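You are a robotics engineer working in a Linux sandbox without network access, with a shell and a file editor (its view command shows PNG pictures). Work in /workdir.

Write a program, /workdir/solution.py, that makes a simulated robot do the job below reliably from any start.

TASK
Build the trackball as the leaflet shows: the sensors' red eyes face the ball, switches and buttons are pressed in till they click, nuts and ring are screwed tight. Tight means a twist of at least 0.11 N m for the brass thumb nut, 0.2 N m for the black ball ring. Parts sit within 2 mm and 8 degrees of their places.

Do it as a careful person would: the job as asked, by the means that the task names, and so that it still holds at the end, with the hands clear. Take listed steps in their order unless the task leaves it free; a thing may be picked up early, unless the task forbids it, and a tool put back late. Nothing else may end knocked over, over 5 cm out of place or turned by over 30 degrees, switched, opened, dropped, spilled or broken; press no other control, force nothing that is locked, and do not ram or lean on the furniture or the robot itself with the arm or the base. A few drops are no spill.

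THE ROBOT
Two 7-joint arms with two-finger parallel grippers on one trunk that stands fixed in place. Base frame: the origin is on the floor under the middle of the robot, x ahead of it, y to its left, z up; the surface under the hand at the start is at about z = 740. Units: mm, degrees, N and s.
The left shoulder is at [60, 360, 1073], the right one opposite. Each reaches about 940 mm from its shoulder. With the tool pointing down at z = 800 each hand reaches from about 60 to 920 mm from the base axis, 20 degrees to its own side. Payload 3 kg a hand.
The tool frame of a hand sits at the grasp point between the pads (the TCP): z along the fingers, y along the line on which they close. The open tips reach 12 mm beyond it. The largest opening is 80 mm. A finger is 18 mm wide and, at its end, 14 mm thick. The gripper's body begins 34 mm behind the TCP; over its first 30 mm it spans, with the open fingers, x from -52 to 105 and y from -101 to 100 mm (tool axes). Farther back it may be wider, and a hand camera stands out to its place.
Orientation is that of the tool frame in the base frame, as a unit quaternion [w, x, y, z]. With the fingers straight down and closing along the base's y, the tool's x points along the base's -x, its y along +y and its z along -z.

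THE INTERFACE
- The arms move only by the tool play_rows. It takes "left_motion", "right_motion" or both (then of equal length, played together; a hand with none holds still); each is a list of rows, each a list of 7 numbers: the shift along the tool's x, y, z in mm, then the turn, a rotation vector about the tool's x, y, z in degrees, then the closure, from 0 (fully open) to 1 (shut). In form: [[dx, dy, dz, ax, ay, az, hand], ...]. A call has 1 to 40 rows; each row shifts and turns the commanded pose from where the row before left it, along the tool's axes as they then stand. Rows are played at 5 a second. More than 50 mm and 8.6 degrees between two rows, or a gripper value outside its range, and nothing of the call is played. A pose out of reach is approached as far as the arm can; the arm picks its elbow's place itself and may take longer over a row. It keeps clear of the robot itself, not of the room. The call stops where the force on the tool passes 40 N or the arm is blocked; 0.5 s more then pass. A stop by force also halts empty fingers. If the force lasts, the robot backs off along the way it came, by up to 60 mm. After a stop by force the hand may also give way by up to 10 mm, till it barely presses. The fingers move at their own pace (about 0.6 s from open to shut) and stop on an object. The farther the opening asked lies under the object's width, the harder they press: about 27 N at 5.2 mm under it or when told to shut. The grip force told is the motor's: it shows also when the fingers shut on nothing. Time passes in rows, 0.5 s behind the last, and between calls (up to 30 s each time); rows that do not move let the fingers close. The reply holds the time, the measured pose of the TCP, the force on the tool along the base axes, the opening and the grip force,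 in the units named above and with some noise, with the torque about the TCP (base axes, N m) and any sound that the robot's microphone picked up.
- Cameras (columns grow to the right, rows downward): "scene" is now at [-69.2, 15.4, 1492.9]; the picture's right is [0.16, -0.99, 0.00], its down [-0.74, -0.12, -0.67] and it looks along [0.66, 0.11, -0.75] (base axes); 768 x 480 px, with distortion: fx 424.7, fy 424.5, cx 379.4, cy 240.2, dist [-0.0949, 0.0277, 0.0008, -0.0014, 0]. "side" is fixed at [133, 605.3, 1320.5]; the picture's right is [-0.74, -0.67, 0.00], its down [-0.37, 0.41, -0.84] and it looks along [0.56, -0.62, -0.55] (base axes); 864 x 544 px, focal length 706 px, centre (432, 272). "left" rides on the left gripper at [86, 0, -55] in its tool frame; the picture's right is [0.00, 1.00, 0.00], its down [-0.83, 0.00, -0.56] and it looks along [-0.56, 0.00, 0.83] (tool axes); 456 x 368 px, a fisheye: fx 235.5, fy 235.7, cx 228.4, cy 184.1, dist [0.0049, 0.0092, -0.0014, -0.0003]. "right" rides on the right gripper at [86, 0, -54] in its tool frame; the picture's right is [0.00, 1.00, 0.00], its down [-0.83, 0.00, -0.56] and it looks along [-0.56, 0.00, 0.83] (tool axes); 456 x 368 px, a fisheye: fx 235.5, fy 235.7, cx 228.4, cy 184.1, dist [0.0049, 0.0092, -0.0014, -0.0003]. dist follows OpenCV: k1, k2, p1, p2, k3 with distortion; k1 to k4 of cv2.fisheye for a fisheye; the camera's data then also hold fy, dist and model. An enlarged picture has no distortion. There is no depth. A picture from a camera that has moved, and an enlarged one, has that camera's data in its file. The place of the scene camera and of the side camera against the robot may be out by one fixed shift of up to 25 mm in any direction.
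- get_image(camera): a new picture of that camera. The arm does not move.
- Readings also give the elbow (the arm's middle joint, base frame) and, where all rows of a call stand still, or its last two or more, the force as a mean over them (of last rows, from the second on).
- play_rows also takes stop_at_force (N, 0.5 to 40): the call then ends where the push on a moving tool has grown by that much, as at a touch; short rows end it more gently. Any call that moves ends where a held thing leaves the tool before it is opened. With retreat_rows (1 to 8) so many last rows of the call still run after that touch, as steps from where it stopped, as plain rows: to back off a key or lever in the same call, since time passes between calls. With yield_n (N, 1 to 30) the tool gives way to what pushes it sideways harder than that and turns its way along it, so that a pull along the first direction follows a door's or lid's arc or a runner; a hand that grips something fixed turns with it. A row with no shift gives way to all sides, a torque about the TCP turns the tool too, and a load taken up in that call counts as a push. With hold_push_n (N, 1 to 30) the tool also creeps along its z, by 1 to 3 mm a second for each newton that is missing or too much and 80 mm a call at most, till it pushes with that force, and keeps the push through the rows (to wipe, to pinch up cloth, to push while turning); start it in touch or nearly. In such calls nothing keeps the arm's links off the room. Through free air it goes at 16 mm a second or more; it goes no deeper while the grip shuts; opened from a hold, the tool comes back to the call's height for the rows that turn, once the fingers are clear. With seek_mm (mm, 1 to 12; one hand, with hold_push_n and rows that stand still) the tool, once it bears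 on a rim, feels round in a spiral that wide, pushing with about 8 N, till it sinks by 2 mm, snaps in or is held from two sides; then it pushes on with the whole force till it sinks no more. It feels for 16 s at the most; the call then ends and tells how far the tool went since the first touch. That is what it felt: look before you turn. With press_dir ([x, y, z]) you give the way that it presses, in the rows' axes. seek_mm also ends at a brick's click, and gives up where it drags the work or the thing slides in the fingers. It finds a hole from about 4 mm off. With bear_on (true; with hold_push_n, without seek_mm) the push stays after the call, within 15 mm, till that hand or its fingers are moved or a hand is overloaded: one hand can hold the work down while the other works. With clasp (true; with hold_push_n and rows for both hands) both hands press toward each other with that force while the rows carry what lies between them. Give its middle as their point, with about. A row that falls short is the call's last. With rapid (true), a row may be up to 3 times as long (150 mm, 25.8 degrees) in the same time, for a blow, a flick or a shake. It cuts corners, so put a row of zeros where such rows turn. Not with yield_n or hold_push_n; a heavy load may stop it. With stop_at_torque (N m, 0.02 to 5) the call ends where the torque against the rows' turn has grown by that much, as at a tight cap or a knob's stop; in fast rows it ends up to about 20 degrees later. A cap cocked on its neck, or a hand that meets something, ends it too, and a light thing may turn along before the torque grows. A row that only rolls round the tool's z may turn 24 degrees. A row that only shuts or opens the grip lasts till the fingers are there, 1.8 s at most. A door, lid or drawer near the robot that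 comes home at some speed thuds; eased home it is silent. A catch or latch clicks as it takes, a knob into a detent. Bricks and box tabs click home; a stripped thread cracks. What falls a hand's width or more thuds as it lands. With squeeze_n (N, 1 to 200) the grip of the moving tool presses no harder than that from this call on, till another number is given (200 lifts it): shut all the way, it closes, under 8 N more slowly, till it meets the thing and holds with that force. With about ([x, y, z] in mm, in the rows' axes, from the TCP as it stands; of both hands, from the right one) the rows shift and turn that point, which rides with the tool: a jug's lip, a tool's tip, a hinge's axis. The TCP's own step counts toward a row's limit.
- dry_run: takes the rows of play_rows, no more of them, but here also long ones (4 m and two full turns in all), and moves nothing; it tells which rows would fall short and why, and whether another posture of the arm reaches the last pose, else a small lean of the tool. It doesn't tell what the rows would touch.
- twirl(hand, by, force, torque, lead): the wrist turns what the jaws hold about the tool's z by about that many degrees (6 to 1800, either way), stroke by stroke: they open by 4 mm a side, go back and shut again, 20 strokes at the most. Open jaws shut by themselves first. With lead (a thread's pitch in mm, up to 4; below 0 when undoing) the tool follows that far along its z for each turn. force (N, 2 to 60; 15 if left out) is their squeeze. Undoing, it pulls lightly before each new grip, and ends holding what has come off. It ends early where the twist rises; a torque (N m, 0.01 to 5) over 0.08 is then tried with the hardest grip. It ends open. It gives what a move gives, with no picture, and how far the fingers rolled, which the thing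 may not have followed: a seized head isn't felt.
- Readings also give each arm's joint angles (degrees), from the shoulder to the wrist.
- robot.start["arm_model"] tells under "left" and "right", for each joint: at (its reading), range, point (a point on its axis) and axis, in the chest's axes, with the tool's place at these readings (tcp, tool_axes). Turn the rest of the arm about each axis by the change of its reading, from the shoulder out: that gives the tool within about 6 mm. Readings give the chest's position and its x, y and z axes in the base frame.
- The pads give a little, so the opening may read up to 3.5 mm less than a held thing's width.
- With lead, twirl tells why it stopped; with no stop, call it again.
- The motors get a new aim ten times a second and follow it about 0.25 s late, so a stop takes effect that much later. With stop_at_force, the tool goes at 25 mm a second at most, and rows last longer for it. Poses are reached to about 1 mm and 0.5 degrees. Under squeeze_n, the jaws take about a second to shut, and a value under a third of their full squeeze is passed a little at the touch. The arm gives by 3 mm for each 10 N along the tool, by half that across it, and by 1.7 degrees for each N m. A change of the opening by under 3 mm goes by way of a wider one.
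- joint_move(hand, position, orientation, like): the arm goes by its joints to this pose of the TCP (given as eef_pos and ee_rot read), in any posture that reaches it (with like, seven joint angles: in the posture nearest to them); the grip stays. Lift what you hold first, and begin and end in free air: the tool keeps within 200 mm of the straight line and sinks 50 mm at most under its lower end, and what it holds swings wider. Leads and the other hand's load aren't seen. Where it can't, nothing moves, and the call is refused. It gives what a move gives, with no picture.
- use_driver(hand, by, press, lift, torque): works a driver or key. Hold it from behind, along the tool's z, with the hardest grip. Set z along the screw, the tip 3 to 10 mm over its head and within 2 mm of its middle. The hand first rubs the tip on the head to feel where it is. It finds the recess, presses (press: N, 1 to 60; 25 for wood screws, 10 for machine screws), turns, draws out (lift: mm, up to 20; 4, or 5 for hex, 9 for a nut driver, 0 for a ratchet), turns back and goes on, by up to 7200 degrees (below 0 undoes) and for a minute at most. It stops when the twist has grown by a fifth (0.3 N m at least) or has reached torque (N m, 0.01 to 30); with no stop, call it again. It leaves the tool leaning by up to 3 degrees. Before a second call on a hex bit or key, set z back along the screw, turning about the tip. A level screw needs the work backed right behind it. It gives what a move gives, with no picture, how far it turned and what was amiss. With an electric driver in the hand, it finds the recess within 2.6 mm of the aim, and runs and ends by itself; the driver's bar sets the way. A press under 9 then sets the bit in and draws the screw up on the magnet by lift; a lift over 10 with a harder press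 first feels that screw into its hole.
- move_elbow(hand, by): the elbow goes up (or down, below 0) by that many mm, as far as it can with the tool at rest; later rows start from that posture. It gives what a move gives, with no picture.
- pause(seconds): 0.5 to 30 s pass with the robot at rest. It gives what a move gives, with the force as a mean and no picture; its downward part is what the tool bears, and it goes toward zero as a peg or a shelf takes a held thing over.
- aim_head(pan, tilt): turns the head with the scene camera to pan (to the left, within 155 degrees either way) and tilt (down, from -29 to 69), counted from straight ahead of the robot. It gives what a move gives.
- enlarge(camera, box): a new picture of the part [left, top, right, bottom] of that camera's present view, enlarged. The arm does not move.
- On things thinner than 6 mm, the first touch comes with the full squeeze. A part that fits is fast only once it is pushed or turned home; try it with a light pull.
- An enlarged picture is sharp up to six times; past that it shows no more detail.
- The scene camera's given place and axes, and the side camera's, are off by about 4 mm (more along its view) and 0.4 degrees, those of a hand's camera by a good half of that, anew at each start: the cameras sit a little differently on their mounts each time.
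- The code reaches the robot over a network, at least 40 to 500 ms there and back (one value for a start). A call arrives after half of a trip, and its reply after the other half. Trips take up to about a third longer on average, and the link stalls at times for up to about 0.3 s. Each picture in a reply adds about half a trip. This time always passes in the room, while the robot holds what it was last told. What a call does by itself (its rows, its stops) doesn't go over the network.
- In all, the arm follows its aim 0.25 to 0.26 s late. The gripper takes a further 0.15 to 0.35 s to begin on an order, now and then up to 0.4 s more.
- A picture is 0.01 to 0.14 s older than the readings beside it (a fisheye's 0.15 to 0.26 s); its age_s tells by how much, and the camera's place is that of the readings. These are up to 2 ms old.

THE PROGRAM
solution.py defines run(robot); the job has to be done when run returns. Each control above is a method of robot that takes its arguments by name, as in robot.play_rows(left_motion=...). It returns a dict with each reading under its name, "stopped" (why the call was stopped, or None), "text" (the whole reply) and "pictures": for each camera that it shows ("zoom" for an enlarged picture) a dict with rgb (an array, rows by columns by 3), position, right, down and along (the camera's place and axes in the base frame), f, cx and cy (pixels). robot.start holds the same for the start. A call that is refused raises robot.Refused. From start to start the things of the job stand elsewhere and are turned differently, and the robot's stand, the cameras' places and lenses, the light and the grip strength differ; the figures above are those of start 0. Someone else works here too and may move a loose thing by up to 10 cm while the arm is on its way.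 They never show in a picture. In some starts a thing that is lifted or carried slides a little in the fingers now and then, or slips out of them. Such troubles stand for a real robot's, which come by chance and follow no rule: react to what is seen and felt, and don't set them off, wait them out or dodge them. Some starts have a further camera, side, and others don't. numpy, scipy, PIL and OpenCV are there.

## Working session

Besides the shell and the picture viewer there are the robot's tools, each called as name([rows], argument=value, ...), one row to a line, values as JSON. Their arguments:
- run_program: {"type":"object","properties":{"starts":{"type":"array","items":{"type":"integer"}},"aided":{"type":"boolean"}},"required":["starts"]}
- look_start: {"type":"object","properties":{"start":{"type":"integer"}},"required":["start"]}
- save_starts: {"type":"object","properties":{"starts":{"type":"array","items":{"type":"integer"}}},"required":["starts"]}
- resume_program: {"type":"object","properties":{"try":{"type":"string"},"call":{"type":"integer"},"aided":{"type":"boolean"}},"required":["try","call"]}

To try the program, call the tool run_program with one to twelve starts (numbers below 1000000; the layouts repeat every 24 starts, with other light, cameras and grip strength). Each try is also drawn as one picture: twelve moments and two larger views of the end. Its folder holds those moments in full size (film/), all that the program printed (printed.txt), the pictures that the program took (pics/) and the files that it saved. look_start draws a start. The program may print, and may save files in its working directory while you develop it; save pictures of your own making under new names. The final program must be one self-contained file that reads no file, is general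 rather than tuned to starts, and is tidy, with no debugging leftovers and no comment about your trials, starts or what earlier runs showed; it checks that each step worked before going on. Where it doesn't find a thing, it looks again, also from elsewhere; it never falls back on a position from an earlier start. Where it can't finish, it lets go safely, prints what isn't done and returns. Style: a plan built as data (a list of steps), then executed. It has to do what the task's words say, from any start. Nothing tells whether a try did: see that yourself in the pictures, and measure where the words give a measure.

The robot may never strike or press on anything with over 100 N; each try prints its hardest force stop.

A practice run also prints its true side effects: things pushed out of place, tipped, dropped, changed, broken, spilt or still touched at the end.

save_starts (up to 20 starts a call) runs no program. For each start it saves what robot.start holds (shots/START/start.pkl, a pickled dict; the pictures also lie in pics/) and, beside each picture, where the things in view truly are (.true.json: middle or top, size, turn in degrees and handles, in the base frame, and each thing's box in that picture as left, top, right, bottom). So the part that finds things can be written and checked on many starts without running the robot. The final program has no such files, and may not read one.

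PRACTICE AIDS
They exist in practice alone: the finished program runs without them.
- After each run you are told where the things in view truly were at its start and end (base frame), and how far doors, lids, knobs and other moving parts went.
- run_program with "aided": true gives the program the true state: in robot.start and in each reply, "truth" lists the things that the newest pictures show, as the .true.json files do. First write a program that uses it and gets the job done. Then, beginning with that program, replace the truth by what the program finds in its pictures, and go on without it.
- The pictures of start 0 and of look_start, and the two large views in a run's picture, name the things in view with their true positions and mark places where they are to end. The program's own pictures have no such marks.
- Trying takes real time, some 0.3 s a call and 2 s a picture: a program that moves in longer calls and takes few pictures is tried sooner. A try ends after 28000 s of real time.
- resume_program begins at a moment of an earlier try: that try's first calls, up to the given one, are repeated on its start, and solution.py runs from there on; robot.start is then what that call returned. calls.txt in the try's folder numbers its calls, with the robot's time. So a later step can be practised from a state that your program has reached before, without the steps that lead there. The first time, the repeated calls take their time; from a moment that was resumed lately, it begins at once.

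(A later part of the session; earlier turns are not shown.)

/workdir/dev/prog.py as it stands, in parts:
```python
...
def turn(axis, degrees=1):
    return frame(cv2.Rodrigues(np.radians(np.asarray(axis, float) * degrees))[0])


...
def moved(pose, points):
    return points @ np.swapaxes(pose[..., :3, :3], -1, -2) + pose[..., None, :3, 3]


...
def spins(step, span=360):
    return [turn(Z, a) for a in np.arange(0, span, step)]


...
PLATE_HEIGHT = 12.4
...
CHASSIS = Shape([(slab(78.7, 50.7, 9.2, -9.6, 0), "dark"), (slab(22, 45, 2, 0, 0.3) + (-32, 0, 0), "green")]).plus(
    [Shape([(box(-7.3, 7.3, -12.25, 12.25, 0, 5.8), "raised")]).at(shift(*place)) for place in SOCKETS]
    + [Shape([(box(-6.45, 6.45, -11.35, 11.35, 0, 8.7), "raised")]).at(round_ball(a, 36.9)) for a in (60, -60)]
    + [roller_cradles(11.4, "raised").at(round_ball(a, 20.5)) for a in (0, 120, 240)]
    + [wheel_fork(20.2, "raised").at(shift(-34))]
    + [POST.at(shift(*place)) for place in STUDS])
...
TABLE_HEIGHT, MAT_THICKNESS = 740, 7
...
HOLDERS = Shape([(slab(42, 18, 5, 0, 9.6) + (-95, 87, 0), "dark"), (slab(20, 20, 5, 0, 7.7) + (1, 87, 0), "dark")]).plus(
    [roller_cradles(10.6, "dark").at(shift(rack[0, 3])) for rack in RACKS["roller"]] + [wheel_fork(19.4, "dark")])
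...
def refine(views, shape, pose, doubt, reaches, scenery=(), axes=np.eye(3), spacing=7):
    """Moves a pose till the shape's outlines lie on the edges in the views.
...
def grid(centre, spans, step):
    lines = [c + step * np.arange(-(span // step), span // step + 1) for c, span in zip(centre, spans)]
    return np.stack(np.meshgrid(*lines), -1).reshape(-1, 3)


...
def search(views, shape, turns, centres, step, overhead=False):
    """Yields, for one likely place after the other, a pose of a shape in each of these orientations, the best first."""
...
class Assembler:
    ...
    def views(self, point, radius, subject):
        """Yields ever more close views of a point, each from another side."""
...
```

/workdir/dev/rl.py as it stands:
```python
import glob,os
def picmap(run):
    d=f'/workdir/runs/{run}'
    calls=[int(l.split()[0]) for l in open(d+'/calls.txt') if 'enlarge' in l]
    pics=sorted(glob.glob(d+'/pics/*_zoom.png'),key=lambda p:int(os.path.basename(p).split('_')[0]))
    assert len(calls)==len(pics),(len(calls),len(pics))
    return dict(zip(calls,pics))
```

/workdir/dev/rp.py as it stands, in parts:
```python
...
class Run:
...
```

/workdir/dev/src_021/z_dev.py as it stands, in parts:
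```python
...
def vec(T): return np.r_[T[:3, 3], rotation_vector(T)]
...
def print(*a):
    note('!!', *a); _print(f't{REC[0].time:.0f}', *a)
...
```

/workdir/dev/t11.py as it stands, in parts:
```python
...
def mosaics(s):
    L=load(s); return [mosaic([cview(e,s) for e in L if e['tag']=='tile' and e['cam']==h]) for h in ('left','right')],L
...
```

```bash
cd /workdir/dev; cat src/g_assembler.py src/h_plan.py
```

```text
# ---------------------------------------------------------------- doing the steps

@dataclass(frozen=True)
class Thread:
    strokes: int      # at the most
    depth: float      # how far beyond the TCP the part's middle lies when it is home
    rate: float       # degrees a row while running down
    squeeze: float
    snug: float       # the twist that marks the seat
    tight: float      # the twist that has to be felt at the end
    beyond: float     # degrees tried after that, in which the fingers may slip
    limit: float      # the twist that ends those
    push: float
    lift: float       # how high the fingers rise to go back


@dataclass(frozen=True, eq=False)
class Step:
    name: str
    action: str
    kind: Kind = None
    seat: np.ndarray = None    # the part's pose on the chassis
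    entry: float = 0           # how far above that it can first touch
    short: float = 0           # how far above that it is let go, or begins to be screwed
    proud: float = 1.7         # how much higher still it may stop without having caught on a rim
    slack: float = 6           # how much the fingers open to let go
    clicks: bool = False
    thread: Thread = None


class Assembler:
    STANCES = [(640, 230, 1100), (540, 170, 1060), (660, 330, 1040)]
    TRIES = 6

    def __init__(self, robot):
        self.hands = [Hand(robot, side) for side in ("left", "right")]
        self.bench = Bench()
        self.planner = Planner(self.bench, self.hands)
        self.done, self.setbacks = set(), Counter()

    def carry_out(self, plan):
        """Does the first step that isn't done till none is left or one keeps failing. Returns those not done."""
        unsettled = False
        while True:
            step = next((step for step in plan if step not in self.done), None)
            if step is None or self.setbacks[step] >= self.TRIES:
                break
            try:
                if unsettled:
                    self.recover(step)
                    unsettled = False
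                getattr(self, step.action)(step)
                self.done.add(step)
            except Setback as setback:
                print(f"{step.name}: {setback}")
                self.setbacks[step] += 1
                unsettled = True
        self.withdraw()
        return [step for step in plan if step not in self.done]

    def recover(self, step):
        for hand in self.hands:
            self.free(hand)
        if self.bench.chassis is not None:
            self.survey(step)

    def free(self, hand):
        """Empties a hand, setting down what it carries, and takes it off the work."""
        if hand.load and hand.width > 3:
            hand.lift(30)
            self.put_down(hand)
            return
        if hand.load:
            self.bench.lose(hand.load.kind, (hand.pose @ hand.hold)[:3, 3])
            hand.load = hand.hold = None
        if hand.aim[2, 3] < self.bench.PLATE + 80:
            hand.let_go(4 * (hand.opening == 0))
            hand.lift(50)

    def withdraw(self):
        for hand in self.hands:
            try:
                self.free(hand)
                self.park(hand)
            except Setback as setback:
                print(f"clearing the {hand.side} hand: {setback}")

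    # Getting about and looking

    def drive(self, hand, goal):
        hand.raise_elbow()
        hand.go(*self.planner.route(hand, goal), rest=2)
        hand.raise_elbow()

    def park(self, hand):
        if self.bench.chassis is not None and norm((hand.aim - hand.berth())[:3, 3]) > 10:
            self.drive(hand, hand.berth())

    def make_room(self, hand):
        for other in self.hands:
            if other is not hand:
                self.park(other)

    def travel(self, hand, goal):
        self.make_room(hand)
        self.drive(hand, goal)

    def can_get_to(self, hand, goal):
        self.make_room(hand)
        return hand.can_follow(self.planner.route(hand, goal))

    def survey(self, step):
        """Looks over the whole table with both hands, from another stance each time that a step is tried."""
        x, y, z = self.STANCES[max(self.setbacks[step] - 1, 0) % len(self.STANCES)]
        for hand in sorted(self.hands, key=lambda hand: hand.aim[1, 3] * hand.sign):
            hand.opening = 70
            self.drive(hand, shift(x, y * hand.sign, z) @ turn(Y, 12) @ DOWN)
        mosaics = []
        for hand in self.hands:
            if not hand.calibrated:
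                hand.calibrate()
            if not hand.calibrated:
                raise Setback(f"the {hand.side} camera does not see its fingers clearly")
            camera = (hand.pose @ hand.mount)[:3, 3]
            drop = camera[2] - TABLE_HEIGHT
            sights = [drop * np.array([ahead, aside, -1]) for ahead in (-0.15, 0.55) for aside in (0.37, -0.37)]
            mosaics.append(mosaic([hand.look(camera + sight, 0.46 * norm(sight)) for sight in sights]))
        if not self.bench.take_stock(mosaics):
            raise Setback("the board and the chassis are not both to be seen")
        for hand in self.hands:
            hand.bias = hand.sign * self.bench.chassis[1, 3]

    def nearest_hand(self, point):
        """The hand on that side; in the middle, the one that is at work."""
        return min(self.hands, key=lambda hand: max(norm((point - hand.shoulder)[:2]), 740)
                   + 0.05 * norm(point - hand.aim[:3, 3]))

    def views(self, point, radius, subject):
        """Yields ever more close views of a point, each from another side."""
        hand, views = self.nearest_hand(point), []
        back = heading(hand.shoulder - point)
        first = 1 if hand.winding(hand.aim) > 45 * hand.sign else -1
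        hand.opening = 60
        for side in (55 * first, -55 * first, 0):
            pose = self.planner.viewpoint(hand, point, max(85, 1.3 * radius), back + side, subject)
            if pose is None:
                return
            self.travel(hand, pose)
            views.append(hand.look(point, radius))
            yield views

    def locate(self, thing):
        """Measures a loose thing from near by, or gives it up if it isn't there."""
        bench, kind = self.bench, thing.kind
        for views in self.views(thing.place, kind.radius + 22, thing):
            if len(views) > 1:
                fit = recognise(views, kind, thing.place, 13, bench.scenery(thing))
                if fit.quality > (0.78 if len(views) == 2 else 0.62):
                    known = [other.place for other in bench.loose if other.measured] + [
                        bench.seat(step)[:3, 3] for step in bench.seated if step.kind is kind]
                    if all(norm(place - fit.pose[:3, 3]) > 6 for place in known):
                        thing.pose, thing.score, thing.measured = kind.squared(fit.pose), 1, True
                        bench.adjust_board(views, thing)
                        return
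                    break
                if fit.quality < 0.35:
                    break
        bench.dismiss(thing)

    def sight_chassis(self, views, rough, scenery=(), without=None):
        """Measures where the chassis is now; it slides at a light touch."""
        doubt, reaches = ((4, 4, 0.5, 0.2, 0.2, 3), (6, 4, 2, 1, 0.6, 0.6)) if rough else (
            (0.8, 0.8, 0.5, 0.15, 0.15, 0.5), (1.5, 1, 0.6, 0.6))
        fit = refine(views, self.bench.assembly(without), self.bench.level_chassis(), doubt, reaches, scenery)
        if fit.quality > 0.45 and fit.matched > 40:
            self.bench.chassis = fit.pose
        elif rough:
            raise Setback("the chassis is not where it was")

    def sight_load(self, hand):
        """Measures how the load sits in the fingers, where it may have slid or swung. Tells whether it was seen."""
        kind, tool = hand.load.kind, hand.pose
        if hand.width < 3:
            raise Setback(f"the {kind.name} is no longer in the fingers")
        view = hand.look((tool @ hand.hold)[:3, 3], kind.radius + 15)

        def fit_from(slide, swung, reaches):
            pose = shift(z=-slide) @ tool @ about(6 * Z, turn(Y, swung)) @ hand.hold
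            return refine([view], kind.shape, pose, (0.5, 0.3, 0.8, 0.8, 2.5, 1), reaches, (), tool[:3, :3], spacing=5)

        best = fit_from(0, 0, (1, 0.6, 0.6))
        if best.quality < 0.75:
            other = max((fit_from(slide, swung, (2, 1.5, 1, 0.6, 0.6)) for slide in (0, 2, 4, 7, 10)
                         for swung in (0, 10, -10, 22, -22)), key=lambda fit: fit.quality)
            best = other if other.quality > best.quality + 0.15 else best
        if best.quality > 0.45:
            hand.hold = inv(tool) @ best.pose
        return best.quality > 0.45

    # Handling loose parts

    def find(self, step):
        """The loose thing to take for a step, measured: whatever lies on the chassis, else the nearest right part.

        Doubtful guesses are checked first, so that nothing lies in the way unknown.
        """
        bench, seat = self.bench, self.bench.seat(step)[:3, 3]
        while True:
            parts = [thing for thing in bench.loose if thing.kind is step.kind]
            if not parts:
                raise Setback(f"no loose {step.kind.name} is to be seen")
            strays = [thing for thing in bench.loose if bench.on_chassis(thing.place)]
            best = min(strays or parts, key=lambda thing: norm(thing.place - seat) + 200 * (thing in parts))
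            doubtful = [thing for thing in parts if thing.score <= SURE]
            unmeasured = [thing for thing in (*strays, *doubtful, best) if not thing.measured]
            if not unmeasured:
                return best
            self.locate(unmeasured[0])

    def choose_grasp(self, thing, step):
        """The best way to pick a thing up, or None. Its neighbours are measured first if they are in the way."""
        grasps = self.planner.grasps(thing, step)
        if not grasps or grasps[0].cost > 25:
            unsure = [other for other in self.bench.neighbours(thing) if not other.measured]
            for other in unsure:
                self.locate(other)
            grasps = self.planner.grasps(thing, step) if unsure else grasps
        feasible = lambda grasps: next((grasp for grasp in grasps[:25]
                                        if grasp.cost < 900 and self.can_get_to(grasp.hand, grasp.pose)), None)
        return feasible(grasps) or feasible(self.planner.pinches(thing))

    def pick(self, thing, grasp):
        """Takes a thing in the fingers. Tells whether it can be seen there."""
        hand, kind = grasp.hand, thing.kind
        hand.opening = grasp.opening
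        self.travel(hand, shift(z=32) @ grasp.pose)
        fit = refine([hand.look(thing.place, kind.radius + 15)], kind.shape, thing.pose, (1.5, 1.5, 0.2, 0.5, 0.5, 2),
                     (3, 2, 1, 0.6), self.bench.scenery(thing))
        if fit.quality < 0.45 or norm(fit.pose[:3, 3] - thing.place) > 3:
            raise Setback(f"the {kind.name} is no longer where it was")
        goal = shift(*fit.pose[:3, 3] - thing.place) @ grasp.pose
        hand.go(shift(z=18) @ goal)
        hand.move(goal, step=2, stop_at_force=6)
        if hand.pose[2, 3] > goal[2, 3] + 3:
            raise Setback(f"the hand met something {hand.pose[2, 3] - goal[2, 3]:.0f} mm above the {kind.name}")
        hand.set_fingers(0)
        if hand.width < 3 or (grasp.direct and abs(hand.width + 1 - grasp.width) > 3):
            raise Setback(f"the fingers shut to {hand.width:.1f} mm on the {kind.name}")
        hold = inv(hand.pose) @ fit.pose
        hold[1, 3] = (inv(grasp.pose) @ thing.pose)[1, 3]
        if self.bench.on_chassis(thing.place):
            stop = hand.move(shift(z=8) @ hand.aim, step=1.5, stop_at_force=3.5)
            if stop and hand.width > 3:
                raise Setback(f"the {kind.name} sticks on the chassis")
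        self.bench.loose.remove(thing)
        hand.load, hand.hold = thing, hold
        hand.lift(35, rest=2)
        return self.sight_load(hand)

    def put_down(self, hand):
        thing = hand.load
        place = next((pose for pose in self.planner.places(hand)[:25] if self.can_get_to(hand, pose)),
                     thing.pose @ inv(hand.hold))
        self.travel(hand, shift(z=14) @ place)
        hand.move(shift(z=-2) @ place, step=2, stop_at_force=4)
        thing.pose, thing.measured = hand.pose @ hand.hold, False
        self.bench.loose.append(thing)
        hand.let_go(12)
        hand.lift(45)

    def first_to_move(self, thing, step):
        """The thing with its grasp or, if it is hemmed in, a neighbour. On the chassis a roller may have to come out."""
        bench = self.bench
        for other in (thing, *bench.neighbours(thing)):
            grasp = self.choose_grasp(other, step if other is thing else None) if other in bench.loose else None
            if grasp:
                return other, grasp
        rollers = [other for other in bench.seated if other.kind is ROLLER and not bench.fitted(COVER)]
        gap = lambda other: norm(bench.seat(other)[:3, 3] - thing.place)
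        if rollers and min(map(gap, rollers)) < 30:
            self.reopen(min(rollers, key=gap))
        raise Setback(f"there is no room to grip the {thing.kind.name}")

    def reopen(self, step):
        self.bench.unseat(step)
        self.done.discard(step)

    def fetch(self, step):
        """Returns a hand that holds the step's part fit to go in, or None if the part lies in its seat already.

        A part that lies badly is turned by setting it down and taking it again.
        """
        for _ in range(7):
            thing = self.find(step)
            if thing.kind is step.kind and self.bench.fits(step, thing.pose, step.short * (step.kind is not BALL)):
                self.bench.loose.remove(thing)
                return None
            thing, grasp = self.first_to_move(thing, step)
            hand = grasp.hand
            if self.pick(thing, grasp) and grasp.direct and self.planner.seating(
                    hand, step, hand.hold, hand.width) is not None:
                return hand
            self.put_down(hand)
        raise Setback(f"the {step.kind.name} can't be brought into a grip that fits")

    # Fitting

    def fit(self, step):
        """Brings a part to its seat, makes it fast and looks that it sits well."""
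        hand = None
        if step not in self.bench.seated:
            hand = self.fetch(step)
            if hand:
                self.insert(hand, step)
            self.bench.seated[step] = step.seat
        if step.thread:
            hand = self.screw(hand or self.come_over(step), step)
        if hand:
            hand.let_go(step.slack)
            hand.lift(50, rest=2)
        if step.clicks and not (hand and hand.clicked):
            hand = self.press(hand or self.come_over(step), step)
        self.confirm(step, hand)

    def tool_at_seat(self, hand, step):
        part = step.kind.nearest(self.bench.seat(step), hand.pose @ hand.hold)
        return part @ inv(hand.hold)

    def line_up(self, hand, step, rough):
        """Sees the held part and the chassis in one picture. Returns the tool pose that puts the part in its seat."""
        if not self.sight_load(hand) and rough:
            raise Setback(f"the {step.kind.name} has shifted in the fingers")
        view = hand.look(self.bench.seat(step)[:3, 3], 80 if rough else 60)
        self.sight_chassis([view], rough, [step.kind.shape.at(hand.pose @ hand.hold)])
        goal = self.tool_at_seat(hand, step)
        if tool_tilt(goal) > 22:
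            raise Setback(f"the {step.kind.name} has swung in the fingers")
        return goal

    def insert(self, hand, step):
        """Lowers the load into its seat. The chassis is first sighted past the bulk of the load."""
        seating = self.planner.seating(hand, step, hand.hold, hand.width)
        self.travel(hand, shift(z=step.entry + 34) @ seating @ shift(y=2.5 * hand.hold[1, 3]))
        goal, hand.clicked = self.line_up(hand, step, rough=True), False
        hand.go(shift(z=hand.aim[2, 3] - goal[2, 3]) @ goal)
        gap = lambda: hand.pose[2, 3] - goal[2, 3] - step.short
        for spiral in (2, 3, 3.5):
            hand.move(shift(z=step.entry + 5) @ goal, step=5, rest=2, stop_at_force=6)
            goal = self.line_up(hand, step, rough=False)
            hand.move(shift(z=step.entry + 2) @ goal, shift(z=step.short - 1.5) @ goal, step=2, stop_at_force=5)
            if gap() > step.proud and hand.width > 3:
                hand.move(hand.aim, rest=4, hold_push_n=8, seek_mm=spiral)
            if hand.width < 3:
                raise Setback(f"the {step.kind.name} is no longer in the fingers")
            if gap() < step.proud + 0.5:
                break
            print(f"{step.name}: it stopped {gap():.1f} mm short of its seat")
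            hand.move(shift(z=step.entry + 3 - step.short - gap()) @ hand.aim, step=3)
        else:
            raise Setback(f"the {step.kind.name} does not go in")
        if step.clicks and not hand.clicked:
            hand.move(shift(z=-7) @ hand.aim, step=1.5, stop_at_force=12)
        self.bench.chassis = shift(*(hand.pose - goal)[:2, 3]) @ self.bench.chassis
        hand.load = hand.hold = None

    def come_over(self, step):
        """Brings an empty hand over a part that is in its seat."""
        point = self.bench.seat(step)[:3, 3]
        hand = self.nearest_hand(point)
        for grip in step.kind.grips:
            pose = self.planner.seating(hand, step, inv(grip.pose @ shift(z=-grip.depth)), grip.width)
            if grip.fitting and pose is not None:
                hand.opening, hand.clicked = grip.width + step.slack, False
                self.travel(hand, shift(z=50) @ pose)
                self.sight_chassis([hand.look(point, 75)], rough=True)
                return hand
        raise Setback(f"the {step.kind.name} can't be reached in its seat")

    def press(self, hand, step):
        """Presses a part in with the tips of the shut fingers till it clicks, or shows that it is home."""
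        top = self.bench.seat(step)[:3, 3] + (step.kind.shape.points[:, 2].max() + 12) * Z
        touching = shift(*top) @ turn(Z, tool_yaw(hand.aim)) @ DOWN
        hand.set_fingers(0)
        hand.go(shift(z=12) @ touching)
        for force in (10, 22):
            if not hand.clicked:
                hand.move(shift(z=-10) @ touching, step=2, stop_at_force=force)
        gap = hand.pose[2, 3] - top[2]
        hand.lift(50, rest=2)
        if not hand.clicked and gap > 0.8:
            self.bench.unseat(step)
            raise Setback(f"no click, and the {step.kind.name} stands {gap:.1f} mm high")
        return hand

    def take_hold(self, hand, step):
        """Opens the fingers and winds the wrist back for a new stroke on a part that is on its thread."""
        thread, opening = step.thread, step.kind.grips[0].width + step.slack
        hand.set_fingers(opening)
        if thread.lift:
            hand.lift(thread.lift, rest=2)
            self.sight_chassis([hand.look(self.bench.seat(step)[:3, 3], 75)], rough=True)
        place = (*self.bench.seat(step)[:2, 3], self.bench.PLATE + step.seat[2, 3] + thread.depth)
        yaws = hand.middle_yaw(shift(*place)) + np.arange(hand.WINDING, 0, -5)
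        poses = np.array([shift(*place) @ turn(Z, yaw) @ DOWN for yaw in yaws])
        goal = poses[np.argmax(self.bench.relief(step).room(poses, finger_points(round(opening)), 2).clip(max=0))]
        hand.roll(hand.winding(hand.aim) - hand.winding(goal))
        if hand.move(raised(goal, hand.aim[2, 3]), goal, step=5, stop_at_force=8) and hand.pose[2, 3] > place[2] + 2:
            raise Setback(f"the fingers met something above the {step.kind.name}")

    def stroke(self, hand, step, degrees, rate, squeeze, push, torque):
        """Grips a part and turns it, as far as the wrist allows at most. Tells whether the twist rose by the torque."""
        hand.set_fingers(0, squeeze)
        if abs(hand.width + 1 - step.kind.grips[0].width) > 3:
            self.bench.unseat(step)
            raise Setback(f"the fingers shut to {hand.width:.1f} mm on the {step.kind.name}")
        degrees = min(degrees, hand.winding(hand.aim) + hand.WINDING)
        stop = hand.roll(degrees, rate, stop_at_torque=torque, hold_push_n=push)
        if stop and "torque" not in stop:
            raise Setback(f"the turning was stopped: {stop}")
        return bool(stop)

    def screw(self, hand, step):
        """Runs a part down its thread and, with a fresh grip so that the whole twist is felt, tightens it."""
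        thread = step.thread
        for _ in range(thread.strokes):
            if hand.opening > 0 or hand.winding(hand.aim) < 0:
                self.take_hold(hand, step)
            if self.stroke(hand, step, 360, thread.rate, thread.squeeze, 4, thread.snug):
                self.take_hold(hand, step)
                if self.stroke(hand, step, 50, 3, 200, thread.push, thread.tight):
                    self.stroke(hand, step, thread.beyond, 3, 200, thread.push, thread.limit)
                    return hand
        self.bench.unseat(step)
        raise Setback(f"the twist on the {step.kind.name} does not reach {thread.tight} N m")

    def sits_well(self, step, views):
        bench = self.bench
        fit = refine(views, step.kind.shape, bench.seat(step), (1.5, 1.5, 1.5, 3, 3, 3), (3, 2, 1, 0.6, 0.6),
                     [bench.assembly(step).at(bench.chassis)], spacing=5)
        return fit.quality > 0.55 and bench.fits(step, fit.pose)

    def confirm(self, step, hand):
        """Looks at a fitted part from where the hand is and, in doubt, from other sides."""
        point, radius = self.bench.seat(step)[:3, 3], step.kind.radius + 40
        looks = self.views(point, radius, step)
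        for views in chain([[hand.look(point, radius)]] if hand else [], looks):
            self.sight_chassis(views, rough=True)
            if self.sits_well(step, views):
                return
        self.reopen(step)
        raise Setback(f"the {step.kind.name} does not sit in its place")

    def inspect(self, _):
        """Looks over the parts that are in view and takes up again the steps whose part is out of place."""
        covered = any(step.kind is COVER for step in self.bench.seated)
        doubtful = [step for step in self.bench.seated if not covered or step.seat[2, 3] > 20]
        for views in self.views(self.bench.chassis[:3, 3] + 15 * Z, 90, None):
            self.sight_chassis(views[-1:], rough=True)
            doubtful = [step for step in doubtful if not self.sits_well(step, views[-1:])]
            if not doubtful:
                return
        for step in doubtful:
            self.confirm(step, None)


# ---------------------------------------------------------------- the plan

NUT_THREAD = Thread(strokes=14, depth=11, rate=22.5, squeeze=15, snug=0.06, tight=0.13, beyond=30, limit=0.25,
                    push=5, lift=0)
RING_THREAD = Thread(strokes=8, depth=10.5, rate=12, squeeze=200, snug=0.1, tight=0.36, beyond=12, limit=0.42,
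                     push=12, lift=20)

PLAN = [
    Step("find the chassis and the parts", "survey"),
    *(Step(f"roller {n}", "fit", ROLLER, round_ball(bearing, 20.5) @ shift(z=9.6) @ ON_ITS_SIDE, entry=8.8)
      for n, bearing in enumerate((0, 120, 240), 1)),
    *(Step(f"sensor {n}", "fit", SENSOR, round_ball(bearing, 36.9) @ shift(z=10.1) @ turn(Z, -90), entry=8.8, proud=3.4)
      for n, bearing in enumerate((60, -60), 1)),
    Step("scroll wheel", "fit", WHEEL, shift(-34, 0, 16.6) @ ON_ITS_SIDE, entry=17.6, slack=8),
    *(Step(f"switch {n}", "fit", SWITCH, shift(*place, 8.4) @ turn(Z, 90), entry=5.8, short=1, clicks=True)
      for n, place in enumerate(SOCKETS, 1)),
    Step("look over the inside", "inspect"),
    Step("cover", "fit", COVER, shift(z=25.6), entry=9.5, slack=12),
    *(Step(f"thumb nut {n}", "fit", NUT, shift(*place, 34.5), entry=7.3, short=4.3, slack=8, thread=NUT_THREAD)
      for n, place in enumerate(STUDS, 1)),
    Step("ball", "fit", BALL, shift(26, 0, 27), entry=12, short=9.5, slack=9),
    Step("ball ring", "fit", RING, shift(26, 0, 30.5), entry=5, short=1.8, proud=1.1, slack=5, thread=RING_THREAD),
    *(Step(f"button {n}", "fit", BUTTON, shift(*place, 27.3), entry=7, short=1.2, slack=8, clicks=True)
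      for n, place in enumerate(SOCKETS, 1)),
    Step("look over the trackball", "inspect"),
]


def run(robot):
    left = Assembler(robot).carry_out(PLAN)
    print("Not done: " + ", ".join(step.name for step in left) if left else "The trackball is built.")
```

```bash
cd /workdir/dev; cat src/z_dev.py; cat src/z_drop.txt; cat tr.sh; cat rp.py; cat pm2.py; cat ed.py; ls /workdir; ls /workdir/*022* -d; cat mkd.sh mkp.sh
```

```text
# ================= development hook (not part of the final program)
import pickle, time, traceback, functools, sys
np.set_printoptions(precision=2, suppress=True, linewidth=220)
TRACE, REC, ECHO = [], [None], [False]
def vec(T): return np.r_[T[:3, 3], rotation_vector(T)]
def note(*a):
    r = REC[0]; line = f"[{len(r.log) - 1} t{r.time:.0f}] " + " ".join(str(x) for x in a); TRACE.append(line)
    if ECHO[0]: sys.stdout.write(line + "\n")
def strip(r):
    r = dict(r); r['pictures'] = {k: {a: (b if a != 'rgb' else b.shape) for a, b in v.items()} for k, v in r.get('pictures', {}).items()}; return r
class Recorder:
    def __init__(s, robot):
        s.robot, s.start, s.Refused, s.time = robot, robot.start, robot.Refused, 0; s.log = [('start', {}, strip(robot.start))]
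    def __getattr__(s, name):
        def call(**k):
            try: r = getattr(s.robot, name)(**k)
            except s.Refused as e:
                s.log.append((name, k, str(e))); note('REFUSED', name, e); raise
            s.log.append((name, k, strip(r))); s.time = r.get('time', s.time)
            side = 'left' if 'left_motion' in k else 'right'
            extra = ' | '.join(x for x in r['text'].split('\n') if not x.startswith(('left_', 'right_', 'chest', 'head', 'time', 'truth', 'left joints', 'right joints', 'stops so far')))
            opts = {a: b for a, b in k.items() if 'motion' not in a}
            if name == 'play_rows' and (extra or set(opts) - {'squeeze_n'}):
                note('    ', side[0], opts, r[side + '_eef_pos'], 'F', r[side + '_force'], 'Tz', r[side + '_torque'][2], 'w', r[side + '_width'],
                     extra.replace("the commanded pose now lies on the row's line, as far along as the tool got", '').replace(' on the tool changed by as much as was asked;', '')[:230])
            if name == 'move_elbow': note('    elbow', k, r[k['hand'] + '_elbow'], extra[:100])
            if name == 'dry_run' and 'short' in r['text']: note('    dry', r['text'][:150])
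            return r
        return call
def spy(owner, name, after):
    old = owner[name] if isinstance(owner, dict) else getattr(owner, name)
    @functools.wraps(old)
    def new(*a, **k):
        r = old(*a, **k); after(r, *a, **k); return r
    if isinstance(owner, dict): owner[name] = new
    else: setattr(owner, name, new)
LASTFIT = [None]
def _keep(r, views, shape, *a, **k): LASTFIT[0] = r; RECENT.append(r); del RECENT[:-26]; FITS.append((len(REC[0].log) - 1, sys._getframe(2).f_code.co_name, r.pose, r.quality)) if sys._getframe(2).f_code.co_name not in ('<lambda>', 'guess') else None
FITS, RECENT = [], []
G = globals()
spy(G, 'refine', _keep)
spy(G, 'recognise', lambda r, v, kind, *a: note('  recognise', kind.name, len(v), 'q%.2f' % r.quality, r.pose[:3, 3], 'tilt %.0f' % kind.tilt(r.pose)))
spy(Bench, 'take_stock', lambda r, b, m: note('stock', r, *([vec(b.chassis), [(t.kind.name, *t.place[:2].round().astype(int).tolist(), round(float(t.score), 2)) for t in b.loose]] if r else [])))
spy(Assembler, 'choose_grasp', lambda g, *a: note('  grasp', None if g is None else f'{g.hand.side} c{g.cost:.0f} {g.pose[:3, 3]} tilt{tool_tilt(g.pose):.0f} wind{g.hand.winding(g.pose):.0f} w{g.width:.0f} op{g.opening} direct {g.direct}'))
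spy(Assembler, 'sight_load', lambda r, a, h, *x: note('  load', r, 'q%.2f' % min(RECENT[::-1], key=lambda f: abs(f.pose - h.pose @ h.hold).max()).quality, h.hold[:3, 3], 'w', h.width, 'tilt %.1f' % h.load.kind.tilt(h.pose @ h.hold)))
spy(Assembler, 'sight_chassis', lambda r, a, *x, **k: note('  chassis q%.2f' % LASTFIT[0].quality, LASTFIT[0].total, vec(a.bench.chassis)))
spy(Assembler, 'line_up', lambda r, a, h, *x, **k: note('  goal', r[:3, 3], 'tilt %.1f' % tool_tilt(r), 'off', (h.pose - r)[:3, 3]))
spy(Assembler, 'sits_well', lambda r, a, step, v: note('  sits', step.name, r, 'q%.2f' % LASTFIT[0].quality, LASTFIT[0].total, vec(inv(a.bench.chassis) @ LASTFIT[0].pose @ inv(step.kind.nearest(a.bench.chassis @ step.seat, LASTFIT[0].pose)) @ a.bench.chassis @ shift(*step.seat[:3, 3])) - np.r_[step.seat[:3, 3], 0, 0, 0]))
spy(Assembler, 'drive', lambda r, a, h, g: note('  swivel %s %.0f tilt %.0f bend %.0f' % (h.side, h.swivel(), tool_tilt(g), h.posture(g)[1])) if h.swivel() > 90 else None)
spy(Hand, 'roll', lambda r, h, d, *x, **k: note('  rolled %.0f wind %.0f' % (d, h.winding(h.pose))) if k else None)
spy(Assembler, 'put_down', lambda r, a, h: note('  put down', a.bench.loose[-1].place))
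def _before(name):
    old = getattr(Assembler, name)
    def new(self, step):
        note('==', name, step.name); return old(self, step)
    setattr(Assembler, name, new)
for _n in ('fit', 'inspect', 'recover'): _before(_n)
_print = print
def print(*a):
    note('!!', *a); _print(f't{REC[0].time:.0f}', *a)
_run = run
def run(robot):
    REC[0] = Recorder(robot)
    try: _run(REC[0])
    except Exception:
        note(traceback.format_exc()); _print(traceback.format_exc()[-900:])
    finally:
        if not ECHO[0]:
            open('trace.txt', 'w').write('\n'.join(TRACE) + '\n'); pickle.dump((REC[0].log, FITS), open('log.pkl', 'wb'))

# ---- practice only: let parts fall in transit, and fill in from the truth what a survey misses
CHANCE = dict(roller=.55, wheel=.7, sensor=.35, switch=.35, cover=.35, nut=.3, ball=.3, ring=.4, button=.35)
FILL = True
SEED = 0
DROPPED = set()
_insert = Assembler.insert
def _drop(self, hand, step):
    rng = np.random.default_rng([int(abs(hand.robot.start['left_eef_pos'][0]) * 10), PLAN.index(step), SEED])
    if step not in DROPPED and rng.random() < CHANCE[step.kind.name]:
        DROPPED.add(step)
        seating = self.planner.seating(hand, step, hand.hold, hand.width)
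        self.make_room(hand)
        goals = self.planner.route(hand, shift(z=step.entry + 34) @ seating @ shift(y=2.5 * hand.hold[1, 3]))
        speed = rng.choice([40, 16])
        poses = [p for a, b in zip([hand.aim, *goals], goals) for p in hand.path(a, b, speed)]
        k = int(rng.integers(len(poses))); poses = (poses + poses[-1:] * 3)[:k + 3]; rows = hand.rows(poses)
        for r in rows[k:]: r[6] = float(1 - (hand.width + 8) / 80)
        hand.play(rows, poses[-1]); hand.set_fingers(0); hand.robot.pause(seconds=2)
        note('DROP', step.kind.name, 'speed', speed, 'row', k, 'at', (poses[k] @ hand.hold)[:3, 3])
        if not step.kind.colour: hand.look(np.array([*poses[k][:2, 3], 750]), 150)
        raise Setback('injected drop')
    DROPPED.add(step)
    return _insert(self, hand, step)
Assembler.insert = _drop
def _fill(r, b, m):
    if not r: return
    T = {}
    for name, k, rep in [e for e in REC[0].log if e[0] == 'enlarge'][-8:]:
        for t in rep.get('truth', []): T[t['name'], tuple(round(c / 4) for c in t['centre'])] = t
    for kind in KINDS:
        seats = [b.seat(s)[:3, 3] for s in b.seated if s.kind is kind]
        true = [t for t in T.values() if t['name'].split()[-1] == kind.name and t['centre'][0] < 920 and (kind is not BALL or 'yellow' in t['name'])
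                and all(norm((t['centre'] - s)[:2]) > 5 for s in seats)]
        near = lambda th, t: norm((th.place - t['centre'])[:2]) < 13
        for t in true:
            if not any(near(th, t) for th in b.loose if th.kind is kind):
                note('MISS', kind.name, t['centre'], 'tilt', t['tilt'])
                wrong = [th for th in b.loose if th.kind is kind and not any(near(th, u) for u in true)]
                if FILL:
                    if wrong: b.loose.remove(wrong[-1])
                    b.loose.append(Thing(kind, shift(*t['centre']) @ shift(z=11 * (kind is COVER)) @ kind.attitudes[0], 0.6))
            elif any(s.kind is kind for s in DROPPED if s not in b.seated): note('seen', kind.name, t['centre'], 'tilt', t['tilt'])
spy(Bench, 'take_stock', _fill)
#!/bin/bash
# tr.sh run start from to
f=/workdir/runs/$1_start$2/trace.txt; [ -f $f ] || f=/workdir/runs/$1_start$2/printed.txt
sed -E "s/ ?(left|right) joints allow a turn about the tool's z of: \[[^]]*\]//; s/\| stops so far[^|]*//" $f | grep -vE '^t[0-9]' | grep -vE '\{\} \[.*w [0-9.]+ *$' | grep -vE "squeeze_n': 200\} \[.*w [0-9.]+ *$" | awk -v a=${3:-0} -v b=${4:-99999} '{n=substr($1,2)+0; if(n>=a&&n<=b)print}' | cut -c1-${5:-210}
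from tl import *
from rl import picmap
class Run:
    def __init__(s,run):
        s.log,s.fits=pickle.load(open(f'/workdir/runs/{run}/log.pkl','rb')); s.pm=picmap(run)
    def state(s,n):
        while not (isinstance(s.log[n][2],dict) and 'left_eef_pos' in s.log[n][2]): n-=1
        return s.log[n][2]
    def tool(s,n,h):
        r=s.state(n); q=r[h+'_ee_rot']; return frame(Rotation.from_quat([*q[1:],q[0]]).as_matrix(),r[h+'_eef_pos'])
    def truth(s,n,name):
        return [t for t in s.log[n][2].get('truth',[]) if name in t['name']]
import json
def _J(p): j=json.load(open(p)); return {k:np.array(v) if isinstance(v,list) else v for k,v in j.items()}
def _pic(s,n): return cv2.imread(s.pm[n])[...,::-1].copy(), s.log[n][2]['pictures']['zoom']
def _mount(s,h):
    if not hasattr(s,'mnt'): s.mnt={}
    if h not in s.mnt:
        mount=inv(s.tool(0,h))@campose(s.log[0][2]['pictures'][h]); n=next(i for i,e in enumerate(s.log) if e[0]=='enlarge' and e[1]['camera']==h); rgb,j=_pic(s,n)
        fit=refine([View(rgb,mount,j['f'],(j['cx']-.5,j['cy']-.5))],gripper(s.width(n,h)).at(inv(mount)),mount,(2.5,2.5,5,.15,.15,.2),(6,4,3,2,1,.6,.6),axes=mount[:3,:3],spacing=4)
        s.mnt[h]=mount@inv(fit.pose)@mount
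    return s.mnt[h]
def _state_for(s,n,h):
    while n and not (isinstance(s.log[n][2],dict) and (h+'_motion' in s.log[n][1] and s.log[n][0]=='play_rows' or s.log[n][1].get('hand')==h)): n-=1
    return n
def _width(s,n,h): return float(np.clip(s.log[_state_for(s,n,h)][2][h+'_width'],0,80))
def _view(s,n):
    h=s.log[n][1]['camera']; rgb,j=_pic(s,n); tool=s.tool(_state_for(s,n,h),h)
    v=View(rgb,tool@_mount(s,h),j['f'],(j['cx']-.5,j['cy']-.5),[gripper(s.width(n,h)).plus([PALM]).at(tool)]); v.tool=tool; return v
def _mosaics(s,last):
    ns=[n for n in range(last,0,-1) if s.log[n][0]=='enlarge'][:10]
    return [mosaic([s.view(n) for n in sorted([n for n in ns if s.log[n][1]['camera']==h][:4])]) for h in ('left','right')]
Run.view,Run.width,Run.mosaics=_view,_width,_mosaics
import sys,cv2,numpy as np
from rl import picmap
run=sys.argv[1]; ims=[]; PM=picmap(run)
for n in sys.argv[2:]:
    im=cv2.imread(PM[int(n)]); im=cv2.resize(im,(456,456)); cv2.putText(im,n,(3,16),0,.55,(0,255,255),1,cv2.LINE_AA); ims.append(im)
c=3 if len(ims) in (3,5,6,9) else min(4,len(ims))
while len(ims)%c: ims.append(ims[0]*0)
cv2.imwrite('/tmp/m.png',np.vstack([np.hstack(ims[i:i+c]) for i in range(0,len(ims),c)]))
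import glob
def _find(a):
    hits=[f for f in sorted(glob.glob('/workdir/dev/src/*.py')) if a in open(f).read()]
    assert len(hits)==1,(a,hits); s=open(hits[0]).read(); assert s.count(a)==1,(a,s.count(a)); return hits[0],s
def sub(a,b):
    f,s=_find(a); open(f,'w').write(s.replace(a,b))
def between(a,z,b):
    "replaces from a up to (not including) z"
    f,s=_find(a); i=s.index(a); j=s.index(z,i+1) if z else len(s); open(f,'w').write(s[:i]+b+s[j:])
dev
pics
runs
shots
solution.py
start0
#!/bin/bash
# dev build: program + hook -> solution.py
bash /workdir/dev/mkp.sh; cat /workdir/dev/prog.py /workdir/dev/src/z_dev.py > /workdir/solution.py; cd /workdir; python3 -c "import solution"
#!/bin/bash
# builds dev/prog.py from dev/src/*.py
cat /workdir/dev/src/[a-y]_*.py > /workdir/dev/prog.pyls: cannot access '/workdir/*022*': No such file or directory
```

```bash
cd /workdir/dev; ./tr.sh 022 33 0 20 330; echo ...; grep -n '!!' /workdir/runs/022_start33/trace.txt; grep -n '!!' /workdir/runs/022_start32/trace.txt; cat t28.py; cat t30.py
```

```text
[12 t6] stock False
[12 t6] !! find the chassis and the parts: the board and the chassis are not both to be seen
[12 t6] == recover find the chassis and the parts
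...
2:[12 t6] !! find the chassis and the parts: the board and the chassis are not both to be seen
96:[196 t308] !! scroll wheel: no loose wheel is to be seen
266:[520 t871] !! thumb nut 2: the nut can't be brought into a grip that fits
493:[952 t1646] !! The trackball is built.
164:[271 t413] !! thumb nut 1: the fingers shut to 0.1 mm on the nut
173:[307 t472] !! thumb nut 1: the nut is no longer in the fingers
278:[498 t858] !! thumb nut 3: the nut is no longer in the fingers
418:[735 t1271] !! The trackball is built.
from rp import *
for s in range(12):
    r=Run(f'021_start{s}'); views=[v for v,_ in r.mosaics(12)]
    w=np.array([t for e in r.log[:13] if isinstance(e[2],dict) for t in e[2].get('truth',[]) if 'wheel' in t['name']][0]['centre'])
    centres = grid((720, 100, TABLE_HEIGHT + MAT_THICKNESS), (250, 400, 0), 4)
    P=next(search(views, HOLDERS, [turn(Z, a) for a in range(-45, 46, 3)], centres, 4, overhead=True))
    out=[]
    for vs,sh,re in ((views,BOARD,(8,6,4,2,1.5)),(views,HOLDERS,(5,4,2,1.5)),(views[::-1],HOLDERS,(5,4,2,1.5))):
        f=max((refine(vs, sh, p, (10, 10, 0.1, 0.02, 0.02, 3), re) for p in P[:3]),key=lambda f:f.quality); v=vec(f.pose); out.append('%5.1f %5.1f %5.2f q%.2f'%(*(v[:2]-w[:2]),v[5],f.quality))
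    print(s,' | '.join(out))
from rp import *
import re
from multiprocessing import Pool
def one(a):
    run,only=a; r=Run(run); b=Bench(); out=[]; steps={s.name:s for s in PLAN}; L=open(f'/workdir/runs/{run}/trace.txt').read().split('\n'); first=True
    for i,l in enumerate(L):
        m=re.match(r'\[(\d+) t\d+\]\s+sits (.*?) True',l)
        if m: b.seated[steps[m[2]]]=steps[m[2]].seat
        m=re.match(r'\[(\d+) t\d+\] stock True',l)
        if not m: continue
        n=int(m[1])
        if only and not first and 'MISS' not in L[i+1]: continue
        first=False; b.loose=[]; t0=time.time(); b.take_stock(r.mosaics(n)); dt=time.time()-t0; T={}
        for name,k,rep in [e for e in r.log[:n+1] if e[0]=='enlarge'][-8:]:
            for t in rep.get('truth',[]): T[t['name'],tuple(round(c/4) for c in t['centre'])]=t
        line=''
        for kind in KINDS:
            seats=[b.seat(s)[:3,3] for s in b.seated if s.kind is kind]
            true=[t for t in T.values() if t['name'].split()[-1]==kind.name and t['centre'][0]<920 and (kind is not BALL or 'yellow' in t['name']) and all(norm((t['centre']-s)[:2])>5 for s in seats)]
            G=[t for t in b.loose+b.leads if t.kind is kind]
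            for t in true:
                k=[i for i,g in enumerate(G) if norm((g.place-t['centre'])[:2],np.inf)<(13 if kind is not COVER else 20)]
                if not k or k[0]>=b.missing(kind) or (kind.name in RACKS and G[k[0]].score<.6):
                    line+=f" {kind.name}@{np.round(t['centre']).astype(int)} rank {k[0]+1 if k else None}/{b.missing(kind)}"+(f' s{G[k[0]].score:.2f}' if k else '')
                    if not k or k[0]>=b.missing(kind): line+=' '+str([(*g.place.round().astype(int).tolist(),round(float(g.score),2)) for g in G[:(k[0] if k else 4)] if g.score<.6 or kind.colour]).replace(' ','')
        out.append(f'{run} {n} {dt:.1f}s'+line)
    return out
if __name__=='__main__':
    with Pool(2) as p:
        for o in p.imap(one,[(a,sys.argv[1]=='miss') for a in sys.argv[2:]]): print('\n'.join(l for l in o if 'rank' in l or sys.argv[1]=='v'),flush=True)
```

```bash
cd /workdir/dev; sed -n 1,8p /workdir/runs/022_start33/trace.txt | cut -c1-600; ./tr.sh 022 33 160 260 250; cat > t36.py <<'E'
from rp import *
import sys
for s in sys.argv[1:]:
    r=Run(s); n=int(open(f'/workdir/runs/{s}/trace.txt').read().split('stock')[0].split('\n')[-1][1:].split()[0]); M=r.mosaics(n); views=[v for v,_ in M]
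    centres = grid((720, 100, TABLE_HEIGHT + MAT_THICKNESS), (250, 400, 0), 4)
    pose = next(search(views, HOLDERS, [turn(Z, a) for a in range(-45, 46, 3)], centres, 4, overhead=True))[0]
    fit = refine(views[::-1], HOLDERS, pose, (10, 10, 0.1, 0.02, 0.02, 3), (5, 4, 2, 1.5))
    shape=CHASSIS
    fit_from = lambda pose: refine(views, shape, pose, (10, 10, 0.1, 0.02, 0.02, 3), (8, 6, 4, 2, 1.5))
    centres = moved(fit.pose, grid((-60, -118, PLATE_HEIGHT), (200, 250, 0), 4))
    fits = list(map(fit_from, next(search(views, shape, spins(5), centres, 4, overhead=True))[:3]))
    best=max(fits,key=lambda f:f.quality)
    w=[t['centre'] for e in r.log[:13] if isinstance(e[2],dict) for t in e[2].get('truth',[]) if 'wheel' in t['name']][:1]
    print(s,n,'board',vec(fit.pose),'q%.2f'%fit.quality,w,'chassis',vec(best.pose),'q%.2f'%best.quality)
    if len(sys.argv)==2: cv2.imwrite('/tmp/m.png',np.hstack([v.rgb for v in views]).clip(0,255).astype(np.uint8)[...,::-1])
E
python3 t36.py 022_start{24,25,26,27,28,29,30,31,32,33,34,35}; python3 t36.py 022_start33
```

```text
[12 t6] stock False
[12 t6] !! find the chassis and the parts: the board and the chassis are not both to be seen
[12 t6] == recover find the chassis and the parts
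[22 t12] stock True [681.22 123.17 759.42   0.    -0.     0.33] [('cover', 667, -27, 0.97), ('ball', 652, 367, 0.9), ('ring', 803, -80, 0.95), ('button', 558, 117, 0.98), ('button', 812, 380, 0.69), ('sensor', 588, 273, 0.81), ('sensor', 784, 19, 0.6), ('switch', 752, 472, 0.67), ('switch', 437, 306, 0.49), ('nut', 608, -109, 0.93), ('nut', 689, -111, 0.89), ('nut', 840, 96, 0.76), ('wheel', 623, 238, 0.45), ('roller', 621, 237, 0.84), ('roller', 669, 237, 0.71), ('roller', 718, 238, 0.44)]
[22 t12] == fit roller 1
[28 t35]   recognise roller 2 q0.88 [714.12 238.04 759.59] tilt 0
[29 t35]   grasp left c13 [714.12 238.01 766.59] tilt0 wind-34 w10 op26 direct True
[33 t42]      l {'stop_at_force': 6} [714.8, 237.5, 768.0] F [0.4, 0.4, -0.3] Tz 0.01 w 26.1 
[161 t244]   load True q0.96 [ 0.52  0.12 17.1 ] w 17.0 tilt 0.5
[162 t244]   chassis q0.74 454 [683.16 120.24 759.05   0.02   0.01  -0.06]
[162 t244]   goal [728.45  87.17 786.18] tilt 3.0 off [ 0.85  0.73 43.92]
[164 t248]      l {'stop_at_force': 6} [729.2, 86.9, 802.4] F [0.8, 0.3, 0.0] Tz 0.02 w 17.0 
[165 t248]   load True q0.97 [ 0.47  0.11 17.1 ] w 17.0 tilt 0.2
[166 t248]   chassis q0.73 377 [682.76 120.3  758.79   0.01   0.05  -0.03]
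[166 t248]   goal [728.12  87.22 785.89] tilt 3.4 off [ 1.08 -0.32 16.51]
[167 t250]      l {'stop_at_force': 5} [728.4, 85.8, 792.4] F [-0.5, 0.3, -0.1] Tz 0.0 w 17.0 stopped in row 8 (left hand): the force 
[168 t253]      l {'hold_push_n': 8, 'seek_mm': 2} [728.2, 86.7, 787.0] F [0.4, -0.4, 0.8] Tz 0.03 w 17.0 the left tool went since the first touch: [-0.3, 0.8, -5.3] | stopped in row 5 (left hand): it sank and bears again, or is held from two sides; 
[171 t256]   chassis q0.69 473 [682.7  119.75 759.1    0.04   0.01   0.06]
[171 t256]   sits sensor 2 True q0.93 70 [-0.18 -0.44  0.36 -0.89  0.02 -0.34]
[171 t256] == fit scroll wheel
[175 t265]   recognise wheel 2 q0.23 [665.16 249.31 760.98] tilt 24
[179 t272]   recognise wheel 2 q0.24 [705.5  232.69 768.71] tilt 36
[185 t284]   recognise wheel 2 q0.18 [673.04 357.8  765.14] tilt 2
[192 t301]   recognise wheel 2 q0.16 [631.22 -78.21 759.54] tilt 10
[196 t308]   recognise wheel 2 q0.18 [678.96 -94.2  776.95] tilt 30
[196 t308] !! scroll wheel: no loose wheel is to be seen
[196 t308] == recover scroll wheel
[206 t318] stock True [681.15 122.91 759.41  -0.    -0.     0.27] [('cover', 667, -27, 0.98), ('ball', 652, 368, 0.89), ('ring', 803, -79, 0.91), ('button', 558, 118, 0.98), ('button', 812, 381, 0.69), ('switch', 749, 472, 0.57), ('switch', 437, 308,
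[206 t318] == fit scroll wheel
[212 t341]   recognise wheel 2 q0.97 [782.14 237.96 763.12] tilt 0
[213 t341]   grasp left c2 [782.14 237.96 781.12] tilt0 wind55 w9 op25 direct True
[217 t350]      l {'stop_at_force': 6} [782.8, 238.3, 781.0] F [0.3, -0.8, 0.1] Tz 0.0 w 24.8 
[220 t353]   load True q0.89 [ 0.12 -0.11 18.59] w 8.4 tilt 0.1
[222 t356]   load True q0.69 [ 0.12 -0.09 18.57] w 8.4 tilt 0.2
[223 t356]   chassis q0.88 330 [683.23 119.81 759.28  -0.02   0.01  -0.04]
[223 t356]   goal [649.5  119.84 794.45] tilt 0.5 off [-3.3   2.56 54.15]
[225 t360]      l {'stop_at_force': 6} [649.8, 120.6, 816.1] F [0.6, 0.1, -0.4] Tz -0.01 w 8.4 
[226 t360]   load True q0.72 [ 0.28 -0.01 18.4 ] w 8.4 tilt 0.2
[227 t360]   chassis q0.91 362 [683.14 120.2  758.93  -0.02  -0.01  -0.04]
[227 t360]   goal [649.56 120.13 793.92] tilt 0.6 off [ 0.24  0.47 22.18]
[228 t364]      l {'stop_at_force': 5} [650.6, 120.5, 796.8] F [0.0, 0.1, 0.7] Tz -0.03 w 8.4 stopped in row 12 (left hand): the force 
[229 t381]      l {'hold_push_n': 8, 'seek_mm': 2} [649.8, 120.5, 794.0] F [-2.8, 1.4, 9.8] Tz -0.02 w 8.4 the left tool went since the first touch: [-0.9, 0.3, -2.6]
[233 t386]   chassis q0.85 567 [683.26 120.11 759.03  -0.04  -0.01  -0.06]
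[233 t386]   sits scroll wheel True q0.93 53 [-0.14  0.49  0.28  0.51  0.    0.16]
[233 t386] == fit switch 1
[237 t395]   recognise switch 2 q0.94 [749.37 472.85 748.8 ] tilt 0
[241 t404]   recognise switch 2 q0.96 [434.56 311.26 748.86] tilt 0
[242 t404]   grasp left c14 [434.6  311.32 759.86] tilt0 wind140 w10 op26 direct True
[246 t414]      l {'stop_at_force': 6} [433.5, 310.5, 759.9] F [-0.1, 0.5, 0.8] Tz 0.01 w 26.6 
[249 t416]   load True q0.96 [-0.47  0.04 11.15] w 9.2 tilt 1.5
[250 t423]   swivel left 105 tilt 1 bend 36
[251 t423]   load True q0.96 [-0.41 -0.01 11.13] w 9.2 tilt 0.4
[252 t423]   chassis q0.85 375 [682.62 119.91 759.29  -0.    -0.01  -0.03]
[252 t423]   goal [648.71 150.53 778.79] tilt 1.0 off [-0.01 -1.73 41.41]
[254 t427]      l {'stop_at_force': 6} [648.5, 150.5, 789.8] F [0.3, 0.7, 0.3] Tz -0.02 w 9.2 
[255 t427]   load True q0.96 [-0.54 -0.03 11.18] w 9.2 tilt 0.8
[256 t427]   chassis q0.85 276 [682.7  119.91 759.22  -0.01  -0.02   0.02]
[256 t427]   goal [648.75 150.76 778.76] tilt 1.7 off [-0.25 -0.26 11.04]
[257 t430]      l {'stop_at_force': 5} [649.1, 151.5, 780.1] F [-1.1, 0.5, 1.4] Tz 0.0 w 9.2 stopped in row 7 (left hand): the force 
[258 t432]      l {'stop_at_force': 12} [648.9, 151.3, 778.8] F [0.0, 0.6, -0.4] Tz 0.02 w 9.2 heard: snap | stopped in row 5 (left hand): the force 
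022_start24 12 board [731.2  137.97 747.     0.     0.     0.06] q0.68 [[732.0, 138.0, 763.0]] chassis [633.32  20.94 759.41  -0.    -0.     0.15] q0.92
022_start25 12 board [731.8  140.32 747.     0.    -0.    -0.04] q0.61 [[732.0, 138.0, 763.0]] chassis [632.88  20.61 759.39  -0.     0.    -0.1 ] q0.87
022_start26 12 board [732.4  139.31 746.99  -0.    -0.     0.02] q0.68 [[732.0, 138.0, 763.0]] chassis [634.8   18.39 759.37   0.    -0.    -0.06] q0.91
022_start27 12 board [733.69  38.64 747.01   0.     0.     0.18] q0.67 [[732.0, 38.0, 763.0]] chassis [635.85 -79.08 759.41   0.    -0.     0.09] q0.80
022_start28 12 board [731.25 138.27 747.     0.    -0.    -0.08] q0.68 [[732.0, 138.0, 763.0]] chassis [632.62  19.08 759.39  -0.    -0.    -0.04] q0.90
022_start29 12 board [732.57  38.71 747.     0.     0.     0.07] q0.70 [[732.0, 38.0, 763.0]] chassis [634.48 -79.94 759.4   -0.    -0.     0.  ] q0.85
022_start30 12 board [731.9   37.85 747.01   0.     0.     0.02] q0.72 [[732.0, 38.0, 763.0]] chassis [634.28 -79.09 759.42  -0.    -0.    -0.04] q0.82
022_start31 12 board [730.29 238.13 747.    -0.     0.    -0.11] q0.66 [[732.0, 238.0, 763.0]] chassis [635.29 119.56 759.39  -0.    -0.    -0.05] q0.79
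022_start32 12 board [730.47  38.8  747.     0.     0.     0.21] q0.67 [[732.0, 38.0, 763.0]] chassis [633.62 -79.85 759.4   -0.    -0.     0.16] q0.85
022_start33 12 board [ 800.47 -167.86  747.      0.     -0.      3.38] q0.15 [[782.0, 238.0, 763.0]] chassis [623.07 -79.77 759.4   -0.     0.    90.04] q0.21
022_start34 12 board [732.65  39.83 747.01   0.     0.     0.03] q0.71 [[732.0, 38.0, 763.0]] chassis [633.8  -78.27 759.41   0.    -0.     0.1 ] q0.87
022_start35 12 board [733.01  39.62 747.    -0.    -0.     0.2 ] q0.74 [[732.0, 38.0, 763.0]] chassis [632.01 -80.03 759.39   0.     0.     0.19] q0.82
022_start33 12 board [ 800.47 -167.86  747.      0.     -0.      3.38] q0.15 [[782.0, 238.0, 763.0]] chassis [623.07 -79.77 759.4   -0.     0.    90.04] q0.21
```

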